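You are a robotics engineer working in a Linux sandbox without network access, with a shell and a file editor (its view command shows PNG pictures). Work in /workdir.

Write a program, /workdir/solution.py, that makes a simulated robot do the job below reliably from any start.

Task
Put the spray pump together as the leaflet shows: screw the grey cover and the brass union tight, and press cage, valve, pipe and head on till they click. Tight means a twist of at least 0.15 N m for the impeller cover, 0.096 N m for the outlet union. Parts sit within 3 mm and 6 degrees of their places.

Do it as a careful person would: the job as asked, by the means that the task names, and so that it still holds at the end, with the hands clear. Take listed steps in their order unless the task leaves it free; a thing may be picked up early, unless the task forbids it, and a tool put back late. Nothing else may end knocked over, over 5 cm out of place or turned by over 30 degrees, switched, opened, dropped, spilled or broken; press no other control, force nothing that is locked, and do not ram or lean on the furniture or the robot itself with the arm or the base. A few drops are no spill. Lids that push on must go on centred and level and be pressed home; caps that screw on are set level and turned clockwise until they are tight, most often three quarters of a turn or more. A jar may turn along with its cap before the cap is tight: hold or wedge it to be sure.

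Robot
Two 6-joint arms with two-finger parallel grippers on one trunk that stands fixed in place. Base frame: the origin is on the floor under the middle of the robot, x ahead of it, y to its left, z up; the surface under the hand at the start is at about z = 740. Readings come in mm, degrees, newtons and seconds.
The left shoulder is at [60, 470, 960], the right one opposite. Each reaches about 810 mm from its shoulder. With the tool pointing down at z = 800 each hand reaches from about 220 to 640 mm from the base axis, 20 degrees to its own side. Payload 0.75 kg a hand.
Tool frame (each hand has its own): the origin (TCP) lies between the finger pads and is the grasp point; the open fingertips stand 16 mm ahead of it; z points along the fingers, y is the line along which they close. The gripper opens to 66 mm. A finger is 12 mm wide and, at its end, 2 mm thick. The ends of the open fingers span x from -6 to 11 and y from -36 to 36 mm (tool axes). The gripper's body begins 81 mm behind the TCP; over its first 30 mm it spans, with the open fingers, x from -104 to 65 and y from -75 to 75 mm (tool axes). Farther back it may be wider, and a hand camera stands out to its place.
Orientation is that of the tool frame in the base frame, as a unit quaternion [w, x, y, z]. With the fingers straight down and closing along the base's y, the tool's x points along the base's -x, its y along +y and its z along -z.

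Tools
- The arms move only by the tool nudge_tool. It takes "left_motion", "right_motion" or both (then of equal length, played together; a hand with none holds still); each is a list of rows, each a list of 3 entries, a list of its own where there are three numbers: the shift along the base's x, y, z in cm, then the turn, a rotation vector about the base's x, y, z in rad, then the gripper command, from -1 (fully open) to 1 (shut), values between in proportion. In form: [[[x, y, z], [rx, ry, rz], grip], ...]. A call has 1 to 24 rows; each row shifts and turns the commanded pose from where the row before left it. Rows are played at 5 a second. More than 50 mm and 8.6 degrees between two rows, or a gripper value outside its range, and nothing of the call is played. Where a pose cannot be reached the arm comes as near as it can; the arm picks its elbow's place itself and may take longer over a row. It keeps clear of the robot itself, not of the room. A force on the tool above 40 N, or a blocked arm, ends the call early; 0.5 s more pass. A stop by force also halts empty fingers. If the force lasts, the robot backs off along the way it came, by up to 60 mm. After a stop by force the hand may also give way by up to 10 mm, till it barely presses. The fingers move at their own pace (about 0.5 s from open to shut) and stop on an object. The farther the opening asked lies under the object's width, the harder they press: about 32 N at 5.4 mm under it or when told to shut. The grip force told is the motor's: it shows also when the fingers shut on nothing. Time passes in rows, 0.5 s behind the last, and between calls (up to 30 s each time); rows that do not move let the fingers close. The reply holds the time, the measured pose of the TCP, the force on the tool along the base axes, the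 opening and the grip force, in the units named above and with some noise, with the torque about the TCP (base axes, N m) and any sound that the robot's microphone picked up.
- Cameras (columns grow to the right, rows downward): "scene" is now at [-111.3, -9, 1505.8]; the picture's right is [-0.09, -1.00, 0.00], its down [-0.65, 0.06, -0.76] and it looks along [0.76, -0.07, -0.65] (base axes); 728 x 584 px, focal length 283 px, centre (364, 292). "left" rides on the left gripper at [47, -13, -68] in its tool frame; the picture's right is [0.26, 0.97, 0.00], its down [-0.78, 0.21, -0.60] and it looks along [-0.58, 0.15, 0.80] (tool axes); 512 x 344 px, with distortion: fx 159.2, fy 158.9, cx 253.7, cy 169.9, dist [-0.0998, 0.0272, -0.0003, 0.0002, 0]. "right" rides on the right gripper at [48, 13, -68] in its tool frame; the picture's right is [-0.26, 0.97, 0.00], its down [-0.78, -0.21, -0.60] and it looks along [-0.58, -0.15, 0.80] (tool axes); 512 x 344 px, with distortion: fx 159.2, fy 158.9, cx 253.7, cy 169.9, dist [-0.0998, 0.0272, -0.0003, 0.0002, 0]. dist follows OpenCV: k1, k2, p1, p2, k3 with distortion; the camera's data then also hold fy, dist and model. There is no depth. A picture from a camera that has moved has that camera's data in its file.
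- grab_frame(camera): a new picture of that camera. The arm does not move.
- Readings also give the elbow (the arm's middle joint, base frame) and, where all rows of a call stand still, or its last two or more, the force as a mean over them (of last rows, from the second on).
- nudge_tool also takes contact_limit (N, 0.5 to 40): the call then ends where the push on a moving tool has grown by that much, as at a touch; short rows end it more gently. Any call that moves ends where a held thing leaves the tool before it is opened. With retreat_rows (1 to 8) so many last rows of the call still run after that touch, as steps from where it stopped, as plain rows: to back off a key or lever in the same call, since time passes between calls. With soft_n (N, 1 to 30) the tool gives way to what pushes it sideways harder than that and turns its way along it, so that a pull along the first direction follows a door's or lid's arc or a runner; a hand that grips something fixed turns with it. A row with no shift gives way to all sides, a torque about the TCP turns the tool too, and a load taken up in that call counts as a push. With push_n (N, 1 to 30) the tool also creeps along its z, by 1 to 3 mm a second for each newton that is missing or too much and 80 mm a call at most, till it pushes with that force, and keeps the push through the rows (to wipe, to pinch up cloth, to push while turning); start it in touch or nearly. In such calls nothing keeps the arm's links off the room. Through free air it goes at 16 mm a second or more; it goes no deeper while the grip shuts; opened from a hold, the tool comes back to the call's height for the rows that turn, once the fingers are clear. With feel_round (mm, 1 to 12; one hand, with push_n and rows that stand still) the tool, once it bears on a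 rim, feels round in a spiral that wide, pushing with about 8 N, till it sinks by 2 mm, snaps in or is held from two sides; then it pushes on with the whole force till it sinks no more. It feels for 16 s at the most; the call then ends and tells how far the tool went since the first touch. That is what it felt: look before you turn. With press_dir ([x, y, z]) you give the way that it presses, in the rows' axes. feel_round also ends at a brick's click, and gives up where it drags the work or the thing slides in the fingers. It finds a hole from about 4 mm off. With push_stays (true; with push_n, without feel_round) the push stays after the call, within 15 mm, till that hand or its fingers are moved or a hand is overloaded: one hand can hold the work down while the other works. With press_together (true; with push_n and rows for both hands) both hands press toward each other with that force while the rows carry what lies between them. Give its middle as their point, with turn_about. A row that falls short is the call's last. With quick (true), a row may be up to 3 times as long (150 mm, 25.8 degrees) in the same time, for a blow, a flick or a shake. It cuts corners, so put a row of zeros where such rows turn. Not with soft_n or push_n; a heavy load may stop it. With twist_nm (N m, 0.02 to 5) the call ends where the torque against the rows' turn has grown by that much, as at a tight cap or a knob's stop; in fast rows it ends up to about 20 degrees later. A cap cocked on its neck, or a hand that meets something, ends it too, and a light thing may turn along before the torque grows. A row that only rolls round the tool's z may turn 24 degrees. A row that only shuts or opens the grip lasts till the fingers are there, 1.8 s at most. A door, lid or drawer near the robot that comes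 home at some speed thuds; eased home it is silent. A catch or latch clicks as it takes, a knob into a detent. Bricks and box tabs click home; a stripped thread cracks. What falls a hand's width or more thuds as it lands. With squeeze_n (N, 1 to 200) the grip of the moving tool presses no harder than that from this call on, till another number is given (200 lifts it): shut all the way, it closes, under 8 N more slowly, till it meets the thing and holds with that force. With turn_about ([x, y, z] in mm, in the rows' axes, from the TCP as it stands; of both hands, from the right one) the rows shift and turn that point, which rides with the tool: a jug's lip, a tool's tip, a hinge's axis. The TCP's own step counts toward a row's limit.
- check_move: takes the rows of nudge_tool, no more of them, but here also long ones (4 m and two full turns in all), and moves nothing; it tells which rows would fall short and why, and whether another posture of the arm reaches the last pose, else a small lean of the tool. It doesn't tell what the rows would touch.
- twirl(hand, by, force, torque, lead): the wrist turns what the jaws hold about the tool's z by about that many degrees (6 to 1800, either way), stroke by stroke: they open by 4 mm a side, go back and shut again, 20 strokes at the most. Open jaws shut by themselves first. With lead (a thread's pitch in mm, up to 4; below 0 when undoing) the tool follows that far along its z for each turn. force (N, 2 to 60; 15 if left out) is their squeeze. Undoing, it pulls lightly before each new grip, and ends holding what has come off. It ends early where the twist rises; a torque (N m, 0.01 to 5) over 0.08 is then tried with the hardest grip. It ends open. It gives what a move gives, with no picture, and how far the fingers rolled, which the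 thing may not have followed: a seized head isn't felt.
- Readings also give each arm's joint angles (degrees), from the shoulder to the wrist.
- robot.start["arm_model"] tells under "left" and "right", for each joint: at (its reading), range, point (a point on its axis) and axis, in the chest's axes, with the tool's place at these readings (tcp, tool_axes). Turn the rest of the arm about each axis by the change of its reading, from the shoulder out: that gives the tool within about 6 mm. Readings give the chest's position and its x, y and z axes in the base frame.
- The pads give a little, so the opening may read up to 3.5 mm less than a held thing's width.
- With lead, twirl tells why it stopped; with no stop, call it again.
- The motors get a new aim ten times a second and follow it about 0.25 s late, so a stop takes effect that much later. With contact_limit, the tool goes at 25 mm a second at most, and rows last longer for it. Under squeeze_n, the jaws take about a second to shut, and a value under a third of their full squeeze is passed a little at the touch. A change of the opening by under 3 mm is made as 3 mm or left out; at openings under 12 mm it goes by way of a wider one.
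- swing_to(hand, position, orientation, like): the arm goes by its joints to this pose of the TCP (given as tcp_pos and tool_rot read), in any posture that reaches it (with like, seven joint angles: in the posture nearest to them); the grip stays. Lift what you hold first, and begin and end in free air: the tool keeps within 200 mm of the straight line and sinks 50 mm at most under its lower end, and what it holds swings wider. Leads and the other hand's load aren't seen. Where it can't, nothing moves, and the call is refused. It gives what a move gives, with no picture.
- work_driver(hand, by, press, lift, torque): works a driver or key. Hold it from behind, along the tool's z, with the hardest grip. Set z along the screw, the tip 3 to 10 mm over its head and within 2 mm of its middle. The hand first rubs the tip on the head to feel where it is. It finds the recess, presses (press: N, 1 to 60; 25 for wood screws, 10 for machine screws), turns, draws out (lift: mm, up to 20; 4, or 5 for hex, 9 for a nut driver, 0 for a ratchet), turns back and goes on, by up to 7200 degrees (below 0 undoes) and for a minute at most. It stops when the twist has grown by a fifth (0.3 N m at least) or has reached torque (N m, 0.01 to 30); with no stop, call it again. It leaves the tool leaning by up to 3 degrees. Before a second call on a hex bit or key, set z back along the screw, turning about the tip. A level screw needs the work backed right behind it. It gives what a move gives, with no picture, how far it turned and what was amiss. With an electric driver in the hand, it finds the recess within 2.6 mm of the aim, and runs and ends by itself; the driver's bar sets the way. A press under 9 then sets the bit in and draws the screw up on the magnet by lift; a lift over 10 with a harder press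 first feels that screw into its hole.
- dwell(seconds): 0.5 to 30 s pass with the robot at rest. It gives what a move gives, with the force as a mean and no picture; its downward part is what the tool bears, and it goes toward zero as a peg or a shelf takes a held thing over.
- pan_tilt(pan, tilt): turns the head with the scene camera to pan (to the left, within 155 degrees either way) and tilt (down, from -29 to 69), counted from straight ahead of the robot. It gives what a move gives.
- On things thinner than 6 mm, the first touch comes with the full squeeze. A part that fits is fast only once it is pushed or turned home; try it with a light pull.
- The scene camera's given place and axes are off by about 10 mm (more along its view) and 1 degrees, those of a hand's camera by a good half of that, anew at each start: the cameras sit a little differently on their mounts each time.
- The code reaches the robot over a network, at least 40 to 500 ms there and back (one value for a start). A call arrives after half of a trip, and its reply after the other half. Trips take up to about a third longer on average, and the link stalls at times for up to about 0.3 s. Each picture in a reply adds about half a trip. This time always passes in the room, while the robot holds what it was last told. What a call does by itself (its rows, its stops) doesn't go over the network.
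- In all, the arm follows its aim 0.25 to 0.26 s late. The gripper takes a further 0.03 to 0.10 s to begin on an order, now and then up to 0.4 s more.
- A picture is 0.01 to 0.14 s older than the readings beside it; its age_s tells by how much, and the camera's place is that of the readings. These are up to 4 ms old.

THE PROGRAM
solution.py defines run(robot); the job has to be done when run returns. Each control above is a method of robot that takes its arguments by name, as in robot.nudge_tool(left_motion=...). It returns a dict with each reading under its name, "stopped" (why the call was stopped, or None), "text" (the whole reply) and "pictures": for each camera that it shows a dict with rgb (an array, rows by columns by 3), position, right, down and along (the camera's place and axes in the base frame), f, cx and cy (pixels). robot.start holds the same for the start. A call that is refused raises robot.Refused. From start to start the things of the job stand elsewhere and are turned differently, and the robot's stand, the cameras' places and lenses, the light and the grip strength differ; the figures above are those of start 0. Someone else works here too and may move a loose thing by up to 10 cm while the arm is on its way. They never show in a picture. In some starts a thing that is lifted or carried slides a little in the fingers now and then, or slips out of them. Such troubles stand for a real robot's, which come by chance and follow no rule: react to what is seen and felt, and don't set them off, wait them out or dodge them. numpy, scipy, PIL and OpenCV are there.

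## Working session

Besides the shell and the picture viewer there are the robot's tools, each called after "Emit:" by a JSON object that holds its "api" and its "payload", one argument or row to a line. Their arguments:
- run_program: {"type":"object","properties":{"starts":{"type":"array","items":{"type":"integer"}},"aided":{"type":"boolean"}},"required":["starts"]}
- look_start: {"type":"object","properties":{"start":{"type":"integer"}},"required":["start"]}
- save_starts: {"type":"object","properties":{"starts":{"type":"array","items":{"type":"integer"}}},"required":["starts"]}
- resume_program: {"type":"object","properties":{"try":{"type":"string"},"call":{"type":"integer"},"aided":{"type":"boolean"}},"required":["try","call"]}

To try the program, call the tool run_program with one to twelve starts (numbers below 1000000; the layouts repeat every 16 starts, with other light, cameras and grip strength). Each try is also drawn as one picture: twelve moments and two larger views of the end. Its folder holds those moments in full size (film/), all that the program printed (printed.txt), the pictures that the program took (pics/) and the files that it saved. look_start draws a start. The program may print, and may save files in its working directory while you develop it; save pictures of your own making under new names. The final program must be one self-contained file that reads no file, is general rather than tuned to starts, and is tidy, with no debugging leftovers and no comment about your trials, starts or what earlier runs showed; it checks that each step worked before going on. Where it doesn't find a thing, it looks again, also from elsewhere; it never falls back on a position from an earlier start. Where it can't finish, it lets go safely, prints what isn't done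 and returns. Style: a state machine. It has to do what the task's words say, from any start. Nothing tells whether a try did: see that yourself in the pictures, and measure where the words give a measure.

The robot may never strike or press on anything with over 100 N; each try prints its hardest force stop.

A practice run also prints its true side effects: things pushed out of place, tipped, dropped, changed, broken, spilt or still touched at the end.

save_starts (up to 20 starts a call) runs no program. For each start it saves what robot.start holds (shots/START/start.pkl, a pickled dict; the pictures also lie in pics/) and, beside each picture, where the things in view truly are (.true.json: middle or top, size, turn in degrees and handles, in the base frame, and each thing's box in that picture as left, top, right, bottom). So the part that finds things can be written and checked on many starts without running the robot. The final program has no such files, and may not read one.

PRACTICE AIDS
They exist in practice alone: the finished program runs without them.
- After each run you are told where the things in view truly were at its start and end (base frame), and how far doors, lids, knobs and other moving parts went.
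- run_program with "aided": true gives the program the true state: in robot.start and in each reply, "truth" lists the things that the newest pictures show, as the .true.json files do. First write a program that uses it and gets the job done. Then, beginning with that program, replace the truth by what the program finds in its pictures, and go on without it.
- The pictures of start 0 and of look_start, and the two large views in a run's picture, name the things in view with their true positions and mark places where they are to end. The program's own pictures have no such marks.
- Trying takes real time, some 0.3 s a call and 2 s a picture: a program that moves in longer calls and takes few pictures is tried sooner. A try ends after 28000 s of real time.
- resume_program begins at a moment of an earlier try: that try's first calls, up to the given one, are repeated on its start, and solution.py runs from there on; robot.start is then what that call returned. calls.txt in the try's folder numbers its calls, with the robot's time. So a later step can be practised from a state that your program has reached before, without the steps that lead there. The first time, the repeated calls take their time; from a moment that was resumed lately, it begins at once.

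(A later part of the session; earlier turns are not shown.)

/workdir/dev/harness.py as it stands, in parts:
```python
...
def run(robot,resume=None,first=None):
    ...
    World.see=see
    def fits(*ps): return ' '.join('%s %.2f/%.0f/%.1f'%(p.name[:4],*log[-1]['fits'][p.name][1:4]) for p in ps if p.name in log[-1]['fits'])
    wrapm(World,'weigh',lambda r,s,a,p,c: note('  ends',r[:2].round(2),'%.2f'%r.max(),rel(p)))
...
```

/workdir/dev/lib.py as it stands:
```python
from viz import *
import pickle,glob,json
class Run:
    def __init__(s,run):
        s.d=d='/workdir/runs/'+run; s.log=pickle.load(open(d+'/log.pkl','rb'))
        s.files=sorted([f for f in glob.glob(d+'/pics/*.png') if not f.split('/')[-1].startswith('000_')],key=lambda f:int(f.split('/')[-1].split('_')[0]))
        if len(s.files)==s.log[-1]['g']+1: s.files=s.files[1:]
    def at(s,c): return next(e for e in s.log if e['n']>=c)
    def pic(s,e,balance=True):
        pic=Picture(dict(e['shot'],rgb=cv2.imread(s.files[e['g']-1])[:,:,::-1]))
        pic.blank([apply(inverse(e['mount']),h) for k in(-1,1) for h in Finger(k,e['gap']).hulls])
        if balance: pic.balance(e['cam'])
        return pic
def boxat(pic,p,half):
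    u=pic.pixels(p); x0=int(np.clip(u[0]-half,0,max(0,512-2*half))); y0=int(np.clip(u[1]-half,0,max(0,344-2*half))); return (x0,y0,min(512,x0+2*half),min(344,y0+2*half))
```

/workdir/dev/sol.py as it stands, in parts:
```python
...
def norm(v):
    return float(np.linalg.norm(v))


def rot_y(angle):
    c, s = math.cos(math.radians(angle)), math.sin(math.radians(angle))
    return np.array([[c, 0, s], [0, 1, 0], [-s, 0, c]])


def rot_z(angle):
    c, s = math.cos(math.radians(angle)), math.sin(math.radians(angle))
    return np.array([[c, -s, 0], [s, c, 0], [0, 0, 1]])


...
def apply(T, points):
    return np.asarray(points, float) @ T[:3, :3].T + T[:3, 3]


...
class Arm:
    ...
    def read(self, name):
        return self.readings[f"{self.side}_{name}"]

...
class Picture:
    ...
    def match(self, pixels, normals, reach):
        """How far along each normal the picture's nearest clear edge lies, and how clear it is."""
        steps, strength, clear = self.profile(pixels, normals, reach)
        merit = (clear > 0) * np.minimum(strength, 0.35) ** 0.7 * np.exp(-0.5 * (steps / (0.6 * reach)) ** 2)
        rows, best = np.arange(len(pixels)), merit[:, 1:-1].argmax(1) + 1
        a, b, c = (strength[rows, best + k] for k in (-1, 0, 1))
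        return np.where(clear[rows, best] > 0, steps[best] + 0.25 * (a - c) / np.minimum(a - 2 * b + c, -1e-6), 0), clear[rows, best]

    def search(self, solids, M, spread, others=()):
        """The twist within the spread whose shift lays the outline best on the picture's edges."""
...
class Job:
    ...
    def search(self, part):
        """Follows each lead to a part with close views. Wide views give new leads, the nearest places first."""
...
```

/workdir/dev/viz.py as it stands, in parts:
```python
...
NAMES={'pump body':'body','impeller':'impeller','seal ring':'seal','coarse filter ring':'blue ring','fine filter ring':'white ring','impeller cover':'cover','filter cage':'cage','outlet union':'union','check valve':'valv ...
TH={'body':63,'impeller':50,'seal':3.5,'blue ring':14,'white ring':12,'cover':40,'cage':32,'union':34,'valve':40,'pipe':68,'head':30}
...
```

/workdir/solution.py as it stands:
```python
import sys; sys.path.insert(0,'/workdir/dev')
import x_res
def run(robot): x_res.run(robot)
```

```bash
cd /workdir && grep -v "CHECK_BASE" runs/079_start133/log.txt | cut -c1-185 | head -90
```

```text
[1085] LOCATE pipe t=2234 cpu=1
[1089]   adopt pipe est[ 589. -221.  785.]/24/121 true[ 587. -221.  784.]/22/177
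[1089] ASSESS pipe est[ 589. -221.  785.]/24/121 true[ 587. -221.  784.]/22/177
[1089] FETCH pipe t=2246 cpu=3
[1089]   hold right slant 20 cost 7 direct 44
[1092]   unseen pipe pipe 0.50/89/1.3
[1094]   adopt pipe est[ 587. -221.  782.]/21/101 true[ 587. -221.  784.]/22/177
[1114]   took gap 15.5 F 0.7 pad[ 0.3 -0.1 45.3] axis[-22.  -1. -53.] pipe 0.79/67/1.5
[1117]   held gap 15.5 F -2.1 est[ 590. -228.  824.]/5/107 true[ 589. -228.  824.]/7/179 pad[ 0.3 -0.1 45.2] axis[-22.  -1. -53.] pipe 0.83/66/0.4
[1117] INSERT pipe t=2294 cpu=5
[1119]   held gap 15.5 F 0.5 est[ -3.8  -1.6 138.7]/2 true[ -4.   -0.7 139. ]/2 pad[ 0.6 -0.6 45.5] axis[-24.  -2. -52.] pipe 0.72/67/1.8 body 0.72/156/0.7 valv 0.48/77/1.1
[1139]   held gap 15.5 F 1.8 est[  1.6   0.4 104.5]/2 true[  2.    2.3 105. ]/1 pad[ 0.8 -0.7 45.3] axis[-26.  -1. -51.] pipe 0.70/68/0.8 body 0.71/142/0.8 valv 0.62/53/0.7
[1145]   touch F [0.2 3.1 7.6] short by [-0.6  0.6  1.3]
[1146]     press 6 [-0.9 -1.   6.4] [313.4 -43.5 896.7]
[1147]     press 10 [-0.7  0.5  8.7] [312.9 -44.3 896.3]
[1148]     press 14 [ 2.2  4.4 13.2] [312.6 -44.7 896.2]
[1149]     press 18 [-0.2  0.6 15.7] [312.7 -44.5 896.1]
[1150]     ! nudge_tool  heard: snap
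[1150]     press 22 [ 1.6  4.2 21.1] [312.3 -44.8 895.1]
[1153] LOCATE pipe t=2354 cpu=8
[1157] ASSESS pipe est[-0.1 -0.6 96.5]/2 true[-0.5  0.2 98. ]/1
[1157] ACCEPT pipe t=2361 cpu=10
[1157] LOCATE head t=2361 cpu=10
[1162]   adopt head est[ 574. -337.  759.]/62/119 true[ 574. -334.  763.]/64/-179
[1162] ASSESS head est[ 574. -337.  759.]/62/119 true[ 574. -334.  763.]/64/-179
[1162] FETCH head t=2376 cpu=11
[1162]   hold right slant -20 cost 5 direct 25.5
[1176]   took gap 36.6 F 3.3 pad[ 0.4  0.1 25.3] axis[ 20.  -0. -53.] head 0.91/34/1.3
[1178]   held gap 36.6 F -2.4 est[ 570. -338.  797.]/62/119 true[ 571. -337.  799.]/64/-178 pad[ 0.9  0.2 25.9] axis[ 20.   0. -53.] head 1.00/35/0.8
[1178] INSERT head t=2403 cpu=12
[1181]   held gap 36.6 F -2.3 est[-17.5   4.7 194.6]/0 true[-18.5   5.2 196. ]/1 pad[ 0.9 -0.1 25.8] axis[ 20.   1. -53.] head 0.64/36/0.5 body 0.76/93/0.6 pipe 0.85/27/3.2
[1212]   touch F [-0.4  1.4  5.3] short by [ 0.6 -0.3  1.8]
[1213]   held gap 36.6 F 5.3 est[ -4.7   2.5 163.9]/1 true[ -5.5   3.2 166. ]/1 pad[ 0.8 -0.1 25.5] axis[ 20.   1. -53.] head 0.86/36/0.1 body 0.74/65/0.6 pipe 0.00/0/0.0
[1214]     press 6 [-1.3 -3.1  4.3] [305.7 -37.  940.9]
[1215]     press 10 [ 0.1 -0.1  9.8] [305.3 -38.5 941. ]
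[1216]     press 14 [ 0.6  2.7 16.9] [306.2 -38.1 940.9]
[1217]     press 18 [-0.3  0.3 16.1] [306.2 -37.7 940.9]
[1218]     press 22 [ 0.7  2.5 21.4] [306.1 -36.2 940.4]
[1219]     press 26 [-1.9  1.6 10.6] [292.8 -35.5 920.5]
[1221]     ! nudge_tool  heard: thud
[1222] LOCATE head t=2479 cpu=15
[1224]   unseen head head 0.27/67/1.6
[1226]   unseen head head 0.12/65/1.0
[1229]   unseen head head 0.11/64/0.6
[1229] TROUBLE locate it is not to be seen at its seat
[1229] RECOVER head est[ -4.5   0.9 163.1]/1 true[51.5 74.2 -1. ]/64
[1239] LOCATE head t=2539 cpu=23
[1247]   adopt head est[368.  34. 754.]/55/-19 true[370.  32. 754.]/64/159
[1247] ASSESS head est[368.  34. 754.]/55/-19 true[370.  32. 754.]/64/159
[1247] FETCH head t=2568 cpu=27
[1247]   hold right slant -40 cost 23 stage 25.5
[1266]   jump head 4.3/4 est[372.  33. 753.]/52/-15 true[371.  34. 754.]/64/159 head 0.84/31/1.6
[1266]   took gap 36.6 F 1.0 pad[ 0.7  2.2 21.5] axis[ 35.  -4. -45.] head 0.84/31/1.6
[1268]   held gap 36.6 F -2.9 est[373.  36. 787.]/50/-13 true[373.  37. 788.]/64/159 pad[ 1.4  2.  21.8] axis[ 34.  -5. -45.] head 0.82/33/1.2
[1268] SET_DOWN head t=2617 cpu=38
[1271]   held gap 36.6 F 1.6 est[ 395. -205.  805.]/3/-126 true[ 396. -203.  807.]/15/33 pad[ 1.1  1.4 22.5] axis[ 35.  -5. -45.] head 0.80/33/1.1
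[1278] LOCATE head t=2643 cpu=41
[1282]   adopt head est[ 393. -206.  755.]/0/148 true[ 393. -206.  755.]/0/31
[1282] ASSESS head est[ 393. -206.  755.]/0/148 true[ 393. -206.  755.]/0/31
[1282] FETCH head t=2649 cpu=43
[1282]   hold right slant 0 cost 1 direct 25.5
[1301]   took gap 35.9 F 2.8 pad[ 0.  -0.1 24.8] axis[  5.  -1. -57.] head 0.88/37/1.1
[1303]   held gap 35.9 F -2.1 est[ 394. -206.  795.]/1/-141 true[ 394. -206.  796.]/0/31 pad[-0.5 -0.8 25. ] axis[  2.  -1. -57.] head 0.92/38/1.5
[1303] INSERT head t=2682 cpu=44
[1305]   held gap 35.9 F 1.1 est[ -4.6   2.9 196.8]/1 true[ -5.5   2.2 199. ]/1 pad[-0.7 -1.  25.3] axis[  2.  -1. -57.] head 0.81/38/0.4 body 0.84/127/1.2 pipe 0.38/92/0.6
[1341]   touch F [-2.6 -3.4  5. ] short by [-0.5  0.1  1.8]
[1342]   held gap 35.9 F 5.0 est[ -3.5  -2.4 164.2]/1 true[ -4.5  -2.8 166. ]/2 pad[-0.8 -1.1 25.8] axis[  2.  -1. -57.] head 0.87/37/0.1 body 0.73/125/0.5 pipe 0.57/48/1.8
[1343]     press 6 [-0.1  1.6  9.2] [313.  -44.2 942.3]
[1344]     press 10 [ 1.8  3.2 10.4] [313.3 -43.1 942.1]
[1345]     press 14 [-2.  -1.1  9.2] [314.  -41.5 942. ]
[1346]     press 18 [ 2.5  3.2 18.8] [312.3 -40.9 941.1]
[1347]     press 22 [-1.8 -1.4 23.7] [313.2 -40.6 941.2]
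[1348]     press 26 [ 2.3  0.9 25.5] [312.4 -41.3 941. ]
[1349]     press 30 [-1.4  2.  30.5] [312.8 -40.4 940.4]
[1350]     press 34 [-2.6 -5.  29.2] [312.  -40.9 940.3]
[1351]     press 37 [0.6 0.2 7.7] [304.7 -54.8 900.2]
[1354] LOCATE head t=2765 cpu=49
[1356]   unseen head head 0.32/71/1.7
[1358]   unseen head head 0.16/68/1.9
[1361]   unseen head head 0.11/62/0.4
[1361] TROUBLE locate it is not to be seen at its seat
[1361] RECOVER head est[ -5.   -1.9 163. ]/1 true[-137.5  110.2   -1. ]/64
[1371] LOCATE head t=2821 cpu=56
[1384]   adopt head est[183.  65. 758.]/59/-27 true[181.  68. 754.]/64/-97
[1402]   adopt head est[180.  70. 757.]/62/-40 true[181.  68. 754.]/64/-97
[1409]   adopt head est[186.  68. 759.]/61/-35 true[181.  68. 754.]/64/-97
[1414]   adopt head est[179.  70. 754.]/62/-39 true[181.  68. 754.]/64/-97
[1414] ASSESS head est[179.  70. 754.]/62/-39 true[181.  68. 754.]/64/-97
[1414] FETCH head t=2949 cpu=72
[1414] DEAD_END head t=2949 cpu=75
```

```bash
cd /workdir && grep -v "CHECK_BASE\|press" runs/080_start140/log.txt | cut -c1-185 | head -60
```

```text
[866] LOCATE pipe t=1438 cpu=1
[870]   adopt pipe est[ 695. -300.  781.]/26/-38 true[ 695. -290.  783.]/29/152
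[870] ASSESS pipe est[ 695. -300.  781.]/26/-38 true[ 695. -290.  783.]/29/152
[870] FETCH pipe t=1448 cpu=3
[870]   hold right slant -40 cost 32 direct 44
[898]   jump pipe 2.1/10 est[ 695. -302.  780.]/24/-58 true[ 692. -292.  784.]/28/149 pipe 0.85/53/1.5
[898]   took gap 15.6 F -1.2 pad[ 2.2  1.9 38.7] axis[ 29.   4. -49.] pipe 0.85/53/1.5
[901]   held gap 15.6 F -2.3 est[ 690. -293.  821.]/7/-60 true[ 686. -283.  824.]/11/150 pad[ 2.4  1.7 38.7] axis[ 30.   5. -48.] pipe 0.80/49/0.7
[901] INSERT pipe t=1490 cpu=5
[904]   held gap 15.6 F -0.9 est[339. -72. 913.]/1/160 true[338. -67. 915.]/7/-38 pad[ 2.5  1.6 38.5] axis[ 30.   6. -48.] pipe 0.54/39/0.4 body 0.77/130/1.3 valv 0.65/76/1.9
[917]   touch F [-1.3 -1.5  4.5] short by [-0.6  0.   2.7]
[918]   held gap 15.6 F 4.5 est[ -1.6  -0.2 109.2]/2 true[  0.8   0.2 110. ]/6 pad[ 2.2  1.3 36.5] axis[ 29.   5. -49.] pipe 0.81/55/0.8 body 0.90/55/0.3 valv 0.00/0/0.0
[931]   touch F [3.4 0.7 4.2] short by [-0.1  0.1  4.7]
[932]   held gap 15.6 F 4.2 est[ -0.1  -0.9 109.4]/2 true[  2.8   0.2 110. ]/9 pad[ 2.9  1.4 36.4] axis[ 30.   6. -48.] pipe 0.80/49/1.1 body 0.86/64/0.4 valv 0.00/0/0.0
[943]   touch F [-3.5 -3.5  4.5] short by [ 0.8 -0.2  4.7]
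[944]   held gap 15.6 F 4.5 est[  1.9  -1.3 109.3]/1 true[  3.8   0.2 110. ]/6 pad[ 3.5  1.7 36.7] axis[ 31.   6. -47.] pipe 0.82/48/0.3 body 0.87/57/0.4 valv 0.00/0/0.0
[954]   adopt pipe est[ -0.8  -3.7 111.2]/8 true[ -0.2   0.2 111. ]/7
[990]   touch F [ 0.3 -1.   4.1] short by [0.5 0.1 4.7]
[991]   held gap 15.3 F 4.1 est[ -1.7  -1.  110. ]/0 true[ -1.2   4.2 110. ]/11 pad[ 6.3  2.1 36.8] axis[ 36.  11. -43.] pipe 0.85/69/0.8 body 0.91/27/0.3 valv 0.77/13/0.7
[1040]   held gap 15.3 F 1.6 est[  0.7   1.3 105.8]/0 true[  0.8   7.2 106. ]/12 pad[ 6.8  2.3 36.9] axis[ 36.  12. -43.] pipe 0.88/69/0.9 body 0.96/26/0.4 valv 1.00/17/1.5
[1053]   touch F [3.8 1.8 4.3] short by [-0.1  0.5  5.5]
[1054]   held gap 15.3 F 4.3 est[ -0.8  -1.1 110.3]/1 true[  0.5   5.2 110. ]/13 pad[ 6.7  2.3 36.9] axis[ 36.  12. -43.] pipe 0.87/69/0.1 body 0.93/29/0.1 valv 0.00/0/0.0
[1056] TROUBLE insert it does not go in
[1056] RECOVER pipe est[ -1.4   0.5 119.3]/0 true[ -0.5   7.2 120. ]/12
[1058]   held gap 15.3 F -2.0 est[ -1.8  -0.9 155.8]/0 true[ -0.5   5.2 156. ]/12 pad[ 6.8  2.2 37. ] axis[ 36.  12. -43.] pipe 0.89/69/0.4
[1060]   held gap 15.3 F 1.8 est[ 395. -209.  821.]/1/124 true[ 395. -198.  822.]/13/-62 pad[ 6.7  2.1 37.6] axis[ 36.  13. -43.] pipe 0.89/69/0.5
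[1076] LOCATE pipe t=1712 cpu=17
[1080]   adopt pipe est[ 397. -197.  774.]/1/-130 true[ 395. -191.  774.]/0/-61
[1080] ASSESS pipe est[ 397. -197.  774.]/1/-130 true[ 395. -191.  774.]/0/-61
[1080] FETCH pipe t=1722 cpu=20
[1080]   hold right slant 0 cost 0 direct 44
[1097]   took gap 15.3 F 3.4 pad[ 0.6  0.2 41.3] axis[ -0.  -0. -57.] pipe 0.78/51/0.4
[1099]   held gap 15.3 F -3.1 est[ 397. -200.  809.]/1/-40 true[ 394. -194.  811.]/1/-61 pad[ 0.9  0.4 41.6] axis[ -0.  -0. -57.] pipe 0.59/50/0.4
[1099] INSERT pipe t=1747 cpu=22
[1101]   held gap 15.3 F -2.0 est[ -1.4   0.2 136.4]/1 true[ -1.5   1.2 139. ]/0 pad[ 1.   0.4 41.8] axis[  0.  -0. -57.] pipe 0.88/50/0.3 body 0.75/128/1.5 valv 0.64/62/0.7
[1119]   held gap 15.3 F 1.4 est[  0.6  -0.8 105.2]/1 true[  0.5   0.2 108. ]/1 pad[ 1.2  0.5 42.2] axis[ -1.  -0. -57.] pipe 0.79/50/0.3 body 0.69/129/1.0 valv 0.61/38/0.7
[1128]     ! nudge_tool  heard: snap
[1131] LOCATE pipe t=1790 cpu=26
[1135] ASSESS pipe est[-0.1 -0.5 95.8]/1 true[ 0.5  1.2 97. ]/0
[1135] ACCEPT pipe t=1797 cpu=27
[1135] LOCATE head t=1797 cpu=27
[1140]   adopt head est[ 581. -356.  760.]/1/-97 true[ 580. -348.  764.]/0/105
[1140] ASSESS head est[ 581. -356.  760.]/1/-97 true[ 580. -348.  764.]/0/105
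[1140] FETCH head t=1810 cpu=28
[1140]   hold right slant 0 cost 0 direct 25.5
[1157]   jump head 3.2/3 est[ 579. -357.  763.]/3/-47 true[ 580. -348.  764.]/0/105 head 0.86/52/1.3
[1163]   took gap 35.9 F 0.4 pad[ 0.8 -1.1 25.6] axis[  2.  -0. -57.] head 0.84/38/1.7
[1165]   held gap 35.9 F -2.4 est[ 579. -357.  799.]/3/-55 true[ 580. -349.  801.]/1/105 pad[ 0.9 -1.3 25.6] axis[  2.  -1. -57.] head 0.88/38/0.2
[1165] INSERT head t=1843 cpu=30
[1167]   held gap 35.9 F 1.0 est[  0.6   5.5 197.5]/2 true[  0.5   7.2 198. ]/2 pad[ 1.4 -1.2 26.1] axis[  2.   1. -57.] head 0.89/38/1.0 body 0.70/142/1.1 pipe 0.86/89/1.1
[1182]   held gap 35.9 F 0.2 est[ -0.3  -0.6 161.7]/0 true[ -0.5   0.2 164. ]/1 pad[ 1.5 -1.4 26.5] axis[  3.   2. -57.] head 0.92/37/0.2 body 0.87/112/0.4 pipe 0.79/34/0.4
[1189]     ! nudge_tool  heard: snap
[1192] LOCATE head t=1882 cpu=33
[1196] ASSESS head est[  0.2  -1.2 153.2]/1 true[  0.8   0.2 154. ]/0
[1196] ACCEPT head t=1889 cpu=34
[1196] FINISH body t=1889 cpu=35
```

```bash
cd /workdir/dev && cat > riser.py <<'E'
from lib import *
import sys
R=Run(sys.argv[1]); a,b=int(sys.argv[2]),int(sys.argv[3]); tr={}
for e in R.log:
    for t in e['truth'] or []:
        if t['name'] in NAMES: tr[NAMES[t['name']]]=dict(t,n=e['n'])
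    if not a<=e['n']<=b or 'body' not in tr: continue
    B=e['parts']['body']; o=apply(B,[OUTLET,0,0]); tb=tr['body']; to=np.r_[tb['centre'][:2],740]+rot_z(tb['yaw'])[:,0]*OUTLET
    s='%d %s '%(e['n'],e['side'][0])
    for n,h in (('valve',40),('pipe',68),('head',0)):
        if n in e['parts'] and n in tr and norm((e['parts'][n][:3,3]-o)[:2])<30:
            t=tr[n]; ax=rot_z(t['yaw']-90)@rot_y(t['tilt'])@UP; tp=np.array(t['centre'])+ax*(h-TH[n]/2)-to
            f=e['fits'].get(n); s+='| %s e%s t%s/%d%s %s '%(n[:2],(apply(e['parts'][n],[0,0,h])-o).round(1),tp.round(1),t['tilt'],'*' if t['n']!=e['n'] else '','%.2f/%.0f/%.1f'%f[1:4] if f else '')
    print(s.replace('  ',' '))
E
python3 riser.py 079_start133 1153 1158; python3 riser.py 079_start133 1179 1240;  python3 riser.py 079_start133 1304 1343; python3 ov.py 079_start133 pipe 70 1180 1185 1200 1213 1305 1310 1330 1342
```

```text
1155 r | va e[ 1.  0.1 108.9] t[ -0.2  0. 109. ]/1 0.59/51/1.0 | pi e[ 1.  0.1 165. ] t[ -1.  0.5 166. ]/1 0.83/90/1.2 
1157 r | va e[ 0.2  0.5 108.9] t[ -0.2  0. 109. ]/1 0.53/51/1.2 | pi e[ -1.2 -2.3 165.2] t[ -1.  0.5 166. ]/1 0.83/90/0.7 
1181 r | va e[ -0.  0.4 108.9] t[ -0.2  0. 109. ]/1 0.33/28/0.6 | pi e[ -1.5  1.1 165. ] t[ -1.  0.5 166. ]/1 0.85/27/3.2 | he e[-18.2  4.4 194.8] t[-18.7  4.9 196. ]/1 0.64/36/0.5 
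1184 r | va e[ -1.3  0.8 108.9] t[ -0.2  0. 109. ]/1 0.00/0/0.0 | pi e[ -6.  1.7 164.9] t[ -1.  0.5 166. ]/1 0.00/0/0.0 | he e[ -5.6  2.8 177.8] t[ -6.7  2.9 179. ]/1 0.86/36/0.3 
1187 r | va e[ -1.2  0.8 108.9] t[ -0.2  0. 109. ]/1 0.00/0/0.0 | pi e[ -6.  1.8 164.9] t[ -1.  0.5 166. ]/1 0.00/0/0.0 | he e[ -5.3  3.7 169.4] t[ -5.7  3.9 171. ]/1 0.86/36/0.2 
1193 r | va e[ -1.2  0.8 108.9] t[ -0.2  0. 109. ]/1 0.00/0/0.0 | pi e[ -6.1  1.8 164.9] t[ -1.  0.5 166. ]/1 0.00/0/0.0 | he e[ -5.2  3.5 166.3] t[ -5.5  4.2 168. ]/0 0.83/36/0.2 
1198 r | va e[ -1.2  0.9 108.9] t[ -0.2  0. 109. ]/1 0.00/0/0.0 | pi e[ -6.1  1.9 164.9] t[ -1.  0.5 166. ]/1 0.00/0/0.0 | he e[ -5.8  0.7 165.5] t[ -6.7  0.9 167. ]/1 0.86/36/0.4 
1203 r | va e[ -1.1  0.9 108.9] t[ -0.2  0. 109. ]/1 0.00/0/0.0 | pi e[ -6.1  1.9 164.9] t[ -1.  0.5 166. ]/1 0.00/0/0.0 | he e[ -5.4  2.3 165.5] t[ -6.7  2.9 167. ]/1 0.86/36/0.2 
1213 r | va e[ -1.1  0.9 108.9] t[ -0.2  0. 109. ]/1 0.00/0/0.0 | pi e[ -6.1  1.9 164.9] t[ -0.  -0.5 165. ]/1 0.00/0/0.0 | he e[ -4.9  2.3 164. ] t[ -5.7  2.9 166. ]/1 0.86/36/0.1 
1224 r | va e[ -1.1  1.2 108.9] t[ 1.7 -0.4 110. ]/4 0.46/49/0.5 | pi e[ -6.1  2.3 164.9] t[ 0.4 -0.7 165.9]/4 0.28/71/1.0 | he e[ -6.1  2.3 163. ] t[64. 69.3 7.4]/64 0.27/67/1.6 
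1226 r | va e[ -0.2  0.9 108.9] t[ 1.7 -0.4 110. ]/4 0.46/51/0.7 | pi e[ -4.9  1.9 164.9] t[ 0.4 -0.7 165.9]/4 0.41/66/1.6 | he e[ -4.8  1.9 163. ] t[64. 69.3 7.4]/64 0.12/65/1.0 
1229 r | va e[ -0.1  0.9 108.9] t[ 1.7 -0.4 110. ]/4 0.64/51/0.4 | pi e[ -4.8  1.8 164.9] t[ 0.4 -0.7 165.9]/4 0.71/66/3.0 | he e[ -4.7  1.8 163.1] t[64. 69.3 7.4]/64 0.11/64/0.6 
1232 r | va e[ -0.2  0.4 109. ] t[ 1.7 -0.4 110. ]/4 0.58/44/0.7 | pi e[ -4.8 -1.4 164.6] t[ 0.4 -0.7 165.9]/4 0.21/88/1.2 | he e[ -4.8  1.1 163.1] t[64. 69.3 7.4]/64 
1234 r | va e[ -0.1  0.3 109. ] t[ 1.7 -0.4 110. ]/4 0.55/49/0.3 | pi e[ -4.7 -1.4 164.6] t[ 0.4 -0.7 165.9]/4 0.24/85/1.3 | he e[ -4.6  1. 163.1] t[64. 69.3 7.4]/64 
1236 r | va e[ -0.1  0.3 109. ] t[ 1.7 -0.4 110. ]/4 0.43/50/0.6 | pi e[ -4.6 -1.6 164.6] t[ 0.4 -0.7 165.9]/4 0.10/90/0.8 | he e[ -4.5  0.9 163.1] t[64. 69.3 7.4]/64 
1239 r | va e[ -0.1  0.3 109. ] t[ 1.7 -0.4 110. ]/4 0.71/50/0.4 | pi e[ -4.7 -1.6 164.6] t[ 0.4 -0.7 165.9]/4 0.60/89/1.0 | he e[ -4.6  0.9 163.1] t[64. 69.3 7.4]/64 
1305 r | va e[ 1.  -0.3 108.9] t[ 1.7 -0.4 110. ]/4 0.78/45/0.6 | pi e[ -3.1 -2.5 165.5] t[ 0.4 -0.7 165.9]/4 0.38/92/0.6 | he e[ -4.  2.4 197.4] t[ -5.7  2. 199. ]/1 0.81/38/0.4 
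1308 r | va e[ 0.6 -0.4 108.9] t[ 1.4 -0.2 110. ]/3 0.76/43/0.9 | pi e[ -3.8 -2.5 165.5] t[ 0.9 -0.9 166. ]/3 0.39/57/0.5 | he e[ -1.8 -3.8 175.4] t[ -2.7 -4. 177. ]/1 0.83/38/0.3 
1313 r | va e[ 0.6 -0.4 108.9] t[ 1.4 -0.2 110. ]/3 0.71/43/0.6 | pi e[ -3.9 -2.6 165.5] t[ 0.9 -0.9 166. ]/3 0.29/53/0.3 | he e[ -3.4 -3. 170.3] t[ -3.7 -4. 172. ]/1 0.85/38/0.2 
1319 r | va e[ 0.6 -0.5 108.9] t[ 1.4 -0.2 110. ]/3 0.76/43/0.7 | pi e[ -3.9 -2.7 165.5] t[ 0.9 -0.9 166. ]/3 0.38/47/0.5 | he e[ -3.8 -1.6 164.6] t[ -4.9 -2.2 167. ]/2 0.86/38/0.2 
1324 r | va e[ 0.5 -0.6 109. ] t[ 1.1 -0.1 110. ]/2 0.76/43/0.9 | pi e[ -3.9 -2.8 165.5] t[ 0.4 -0.2 166. ]/2 0.44/45/0.4 | he e[ -2.9 -3.5 165.1] t[ -3.9 -4.2 167. ]/2 0.87/38/0.2 
1329 r | va e[ 0.5 -0.7 109. ] t[ 1.1 -0.1 110. ]/2 0.75/45/0.3 | pi e[ -4.  -2.9 165.5] t[ -0.1  0.1 166. ]/3 0.33/47/0.3 | he e[ -2.5 -3. 164.3] t[ -3.9 -4.2 166. ]/2 0.83/38/0.1 
1342 r | va e[ 0.4 -0.7 109. ] t[ 1.1 -0.1 110. ]/2 0.71/47/0.8 | pi e[ -4.  -2.8 165.5] t[ -0.6 -1.2 166. ]/2 0.57/48/1.8 | he e[ -3.7 -2.7 163.9] t[ -4.9 -3.2 166. ]/2 0.87/37/0.1 
```

View /workdir/pics/m.png

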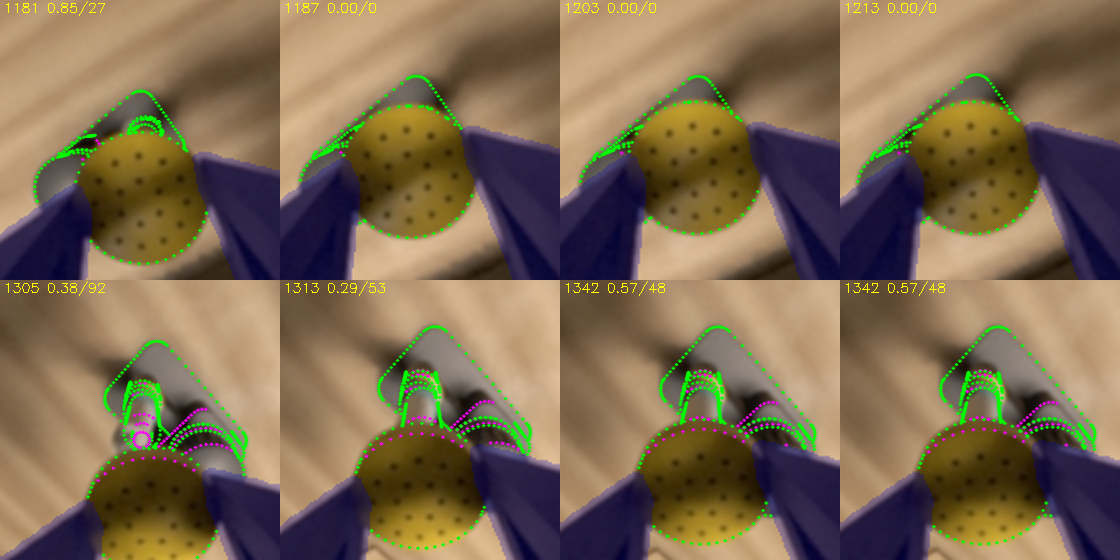

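```bash
cd /workdir/dev && cat > ins.py <<'E'
import glob,re,sys
rows={}
for f in sorted(glob.glob('/workdir/runs/0[5-9]*/log.txt')):
    if f.split('/')[-2]<'053': continue
    L=open(f).read().split('\n'); part=None
    for i,l in enumerate(L):
        m=re.match(r'\[\d+\] ([A-Z_]+) (\w+)',l)
        if m: part=m[2] if m[1]=='INSERT' else None; last=None; touch=False; n=0
        if part in('valve','pipe','head'):
            if 'held gap' in l: last=l; n+=1; touch='touch' in L[i-1] or 'touch' in L[i-2]
            if 'press 6 ' in l and last:
                rest=[]
                for x in L[i-2:i+16]:
                    if re.match(r'\[\d+\] LOCATE',x): break
                    rest.append(x)
                snap=any('snap' in x for x in rest)
                e=re.search(r'est\[(.*?)\]/(\d+) true\[(.*?)\]',last); lead=re.findall(r'(?:unio|valv|pipe) ([\d.]+/\d+/[\d.]+)$',last)
                rows.setdefault(part,[]).append((float(e[1].split()[2]),touch,snap,n-1,f.split('/')[-2],e[1],e[3],lead))
for p,r in rows.items():
    print(p,len(r),'snap',sum(x[2] for x in r))
    print('  ok untouched',sorted(x[0] for x in r if x[2] and not x[1]))
    print('  ok touched',sorted(x[0] for x in r if x[2] and x[1]))
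    for x in r:
        if not x[2]: print('  FAIL',x)
E
python3 ins.py | cut -c1-420
```

```text
valve 51 snap 50
  ok untouched [74.6, 75.7, 76.1, 76.3, 76.4, 76.5, 76.6, 77.0, 77.0, 77.1, 77.1, 77.1, 77.1, 77.2, 77.2, 77.3, 77.3, 77.3, 77.3, 77.4, 77.5, 77.5, 77.5, 77.5, 78.1, 78.1]
  ok touched [76.9, 77.0, 77.0, 77.2, 77.2, 77.3, 77.6, 77.7, 77.7, 77.8, 77.9, 78.0, 78.2, 78.2, 78.5, 78.6, 78.7, 78.7, 79.0, 79.0, 79.0, 80.1, 80.2, 80.3]
  FAIL (75.0, True, False, 3, '065_start101', ' 3.   2.5 75. ', ' 0.5  1.7 77. ', ['0.83/27/0.3'])
pipe 51 snap 48
  ok untouched [101.6, 101.7, 102.2, 102.2, 103.2, 103.4, 103.5, 103.5, 103.6, 103.7, 103.7, 103.7, 103.8, 103.8, 103.9, 103.9, 103.9, 104.0, 104.1, 104.2, 104.3, 104.4, 104.5, 104.5, 104.5, 104.5, 104.5, 104.5, 104.5, 104.5, 104.5, 104.6, 104.6, 104.8, 104.8, 104.8, 104.9, 104.9, 105.0, 105.0, 105.2, 105.5, 105.6, 106.1]
  ok touched [94.0, 104.1, 104.3, 105.1]
  FAIL (92.8, False, False, 1, '065_start101', ' 0.1 -1.6 92.8', '  5.2   4.9 104. ', ['0.39/31/0.6'])
  FAIL (105.8, True, False, 1, '068_start126', '  1.6   1.6 105.8', '  0.    2.7 107. ', ['0.35/51/1.0'])
  FAIL (106.4, True, False, 1, '071_start143', '  0.5   2.8 106.4', '  0.5   2.4 107. ', ['0.58/54/1.2'])
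head 53 snap 46
  ok untouched [159.9, 160.8, 161.2, 161.3, 161.7, 161.8, 161.8, 161.8, 161.8, 161.9, 161.9, 161.9, 161.9, 161.9, 161.9, 162.0, 162.0, 162.1, 162.1, 162.1, 162.1, 162.1, 162.2, 162.2, 162.2, 162.2, 162.2, 162.3, 162.3, 162.3, 162.4, 162.4, 162.5, 162.6, 162.6, 162.8, 162.8, 162.8, 162.9, 162.9, 162.9, 163.3]
  ok touched [158.3, 162.9, 163.2, 163.3]
  FAIL (164.9, True, False, 1, '053_start54', '  1.4   1.1 164.9', '  2.   -0.7 167. ', ['0.00/0/0.0'])
  FAIL (162.1, False, False, 1, '055_start33', ' -1.3   0.4 162.1', ' -3.2  -0.6 166. ', ['0.65/37/0.5'])
  FAIL (164.4, True, False, 1, '068_start118', '  0.1   3.  164.4', ' -1.2   2.4 167. ', ['0.00/0/0.0'])
  FAIL (164.3, True, False, 1, '068_start121', '  0.1   0.1 164.3', ' -1.   2. 166.', ['0.81/31/1.7'])
  FAIL (164.8, True, False, 3, '071_start140', '  2.3   0.4 164.8', '  2.5   0.2 166. ', ['0.00/0/0.0'])
  FAIL (163.9, True, False, 1, '079_start133', ' -4.7   2.5 163.9', ' -5.5   3.2 166. ', ['0.00/0/0.0'])
  FAIL (164.2, True, False, 1, '079_start133', ' -3.5  -2.4 164.2', ' -4.5  -2.8 166. ', ['0.57/48/1.8'])
```

```bash
cd /workdir && ls && wc -l src/*.py && cp dev/final_069.py solution.py
```

```text
dev
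pics
runs
shots
solution.py
src
src_047
src_050
src_053
src_054
src_064
src_067
start0
   105 src/a_base.py
   237 src/b_arm.py
   162 src/c_shapes.py
   224 src/d_sight.py
   291 src/e_world.py
    99 src/e_x_find.py
   330 src/f_plan.py
   473 src/g_skills.py
   256 src/h_job.py
  2177 total
```

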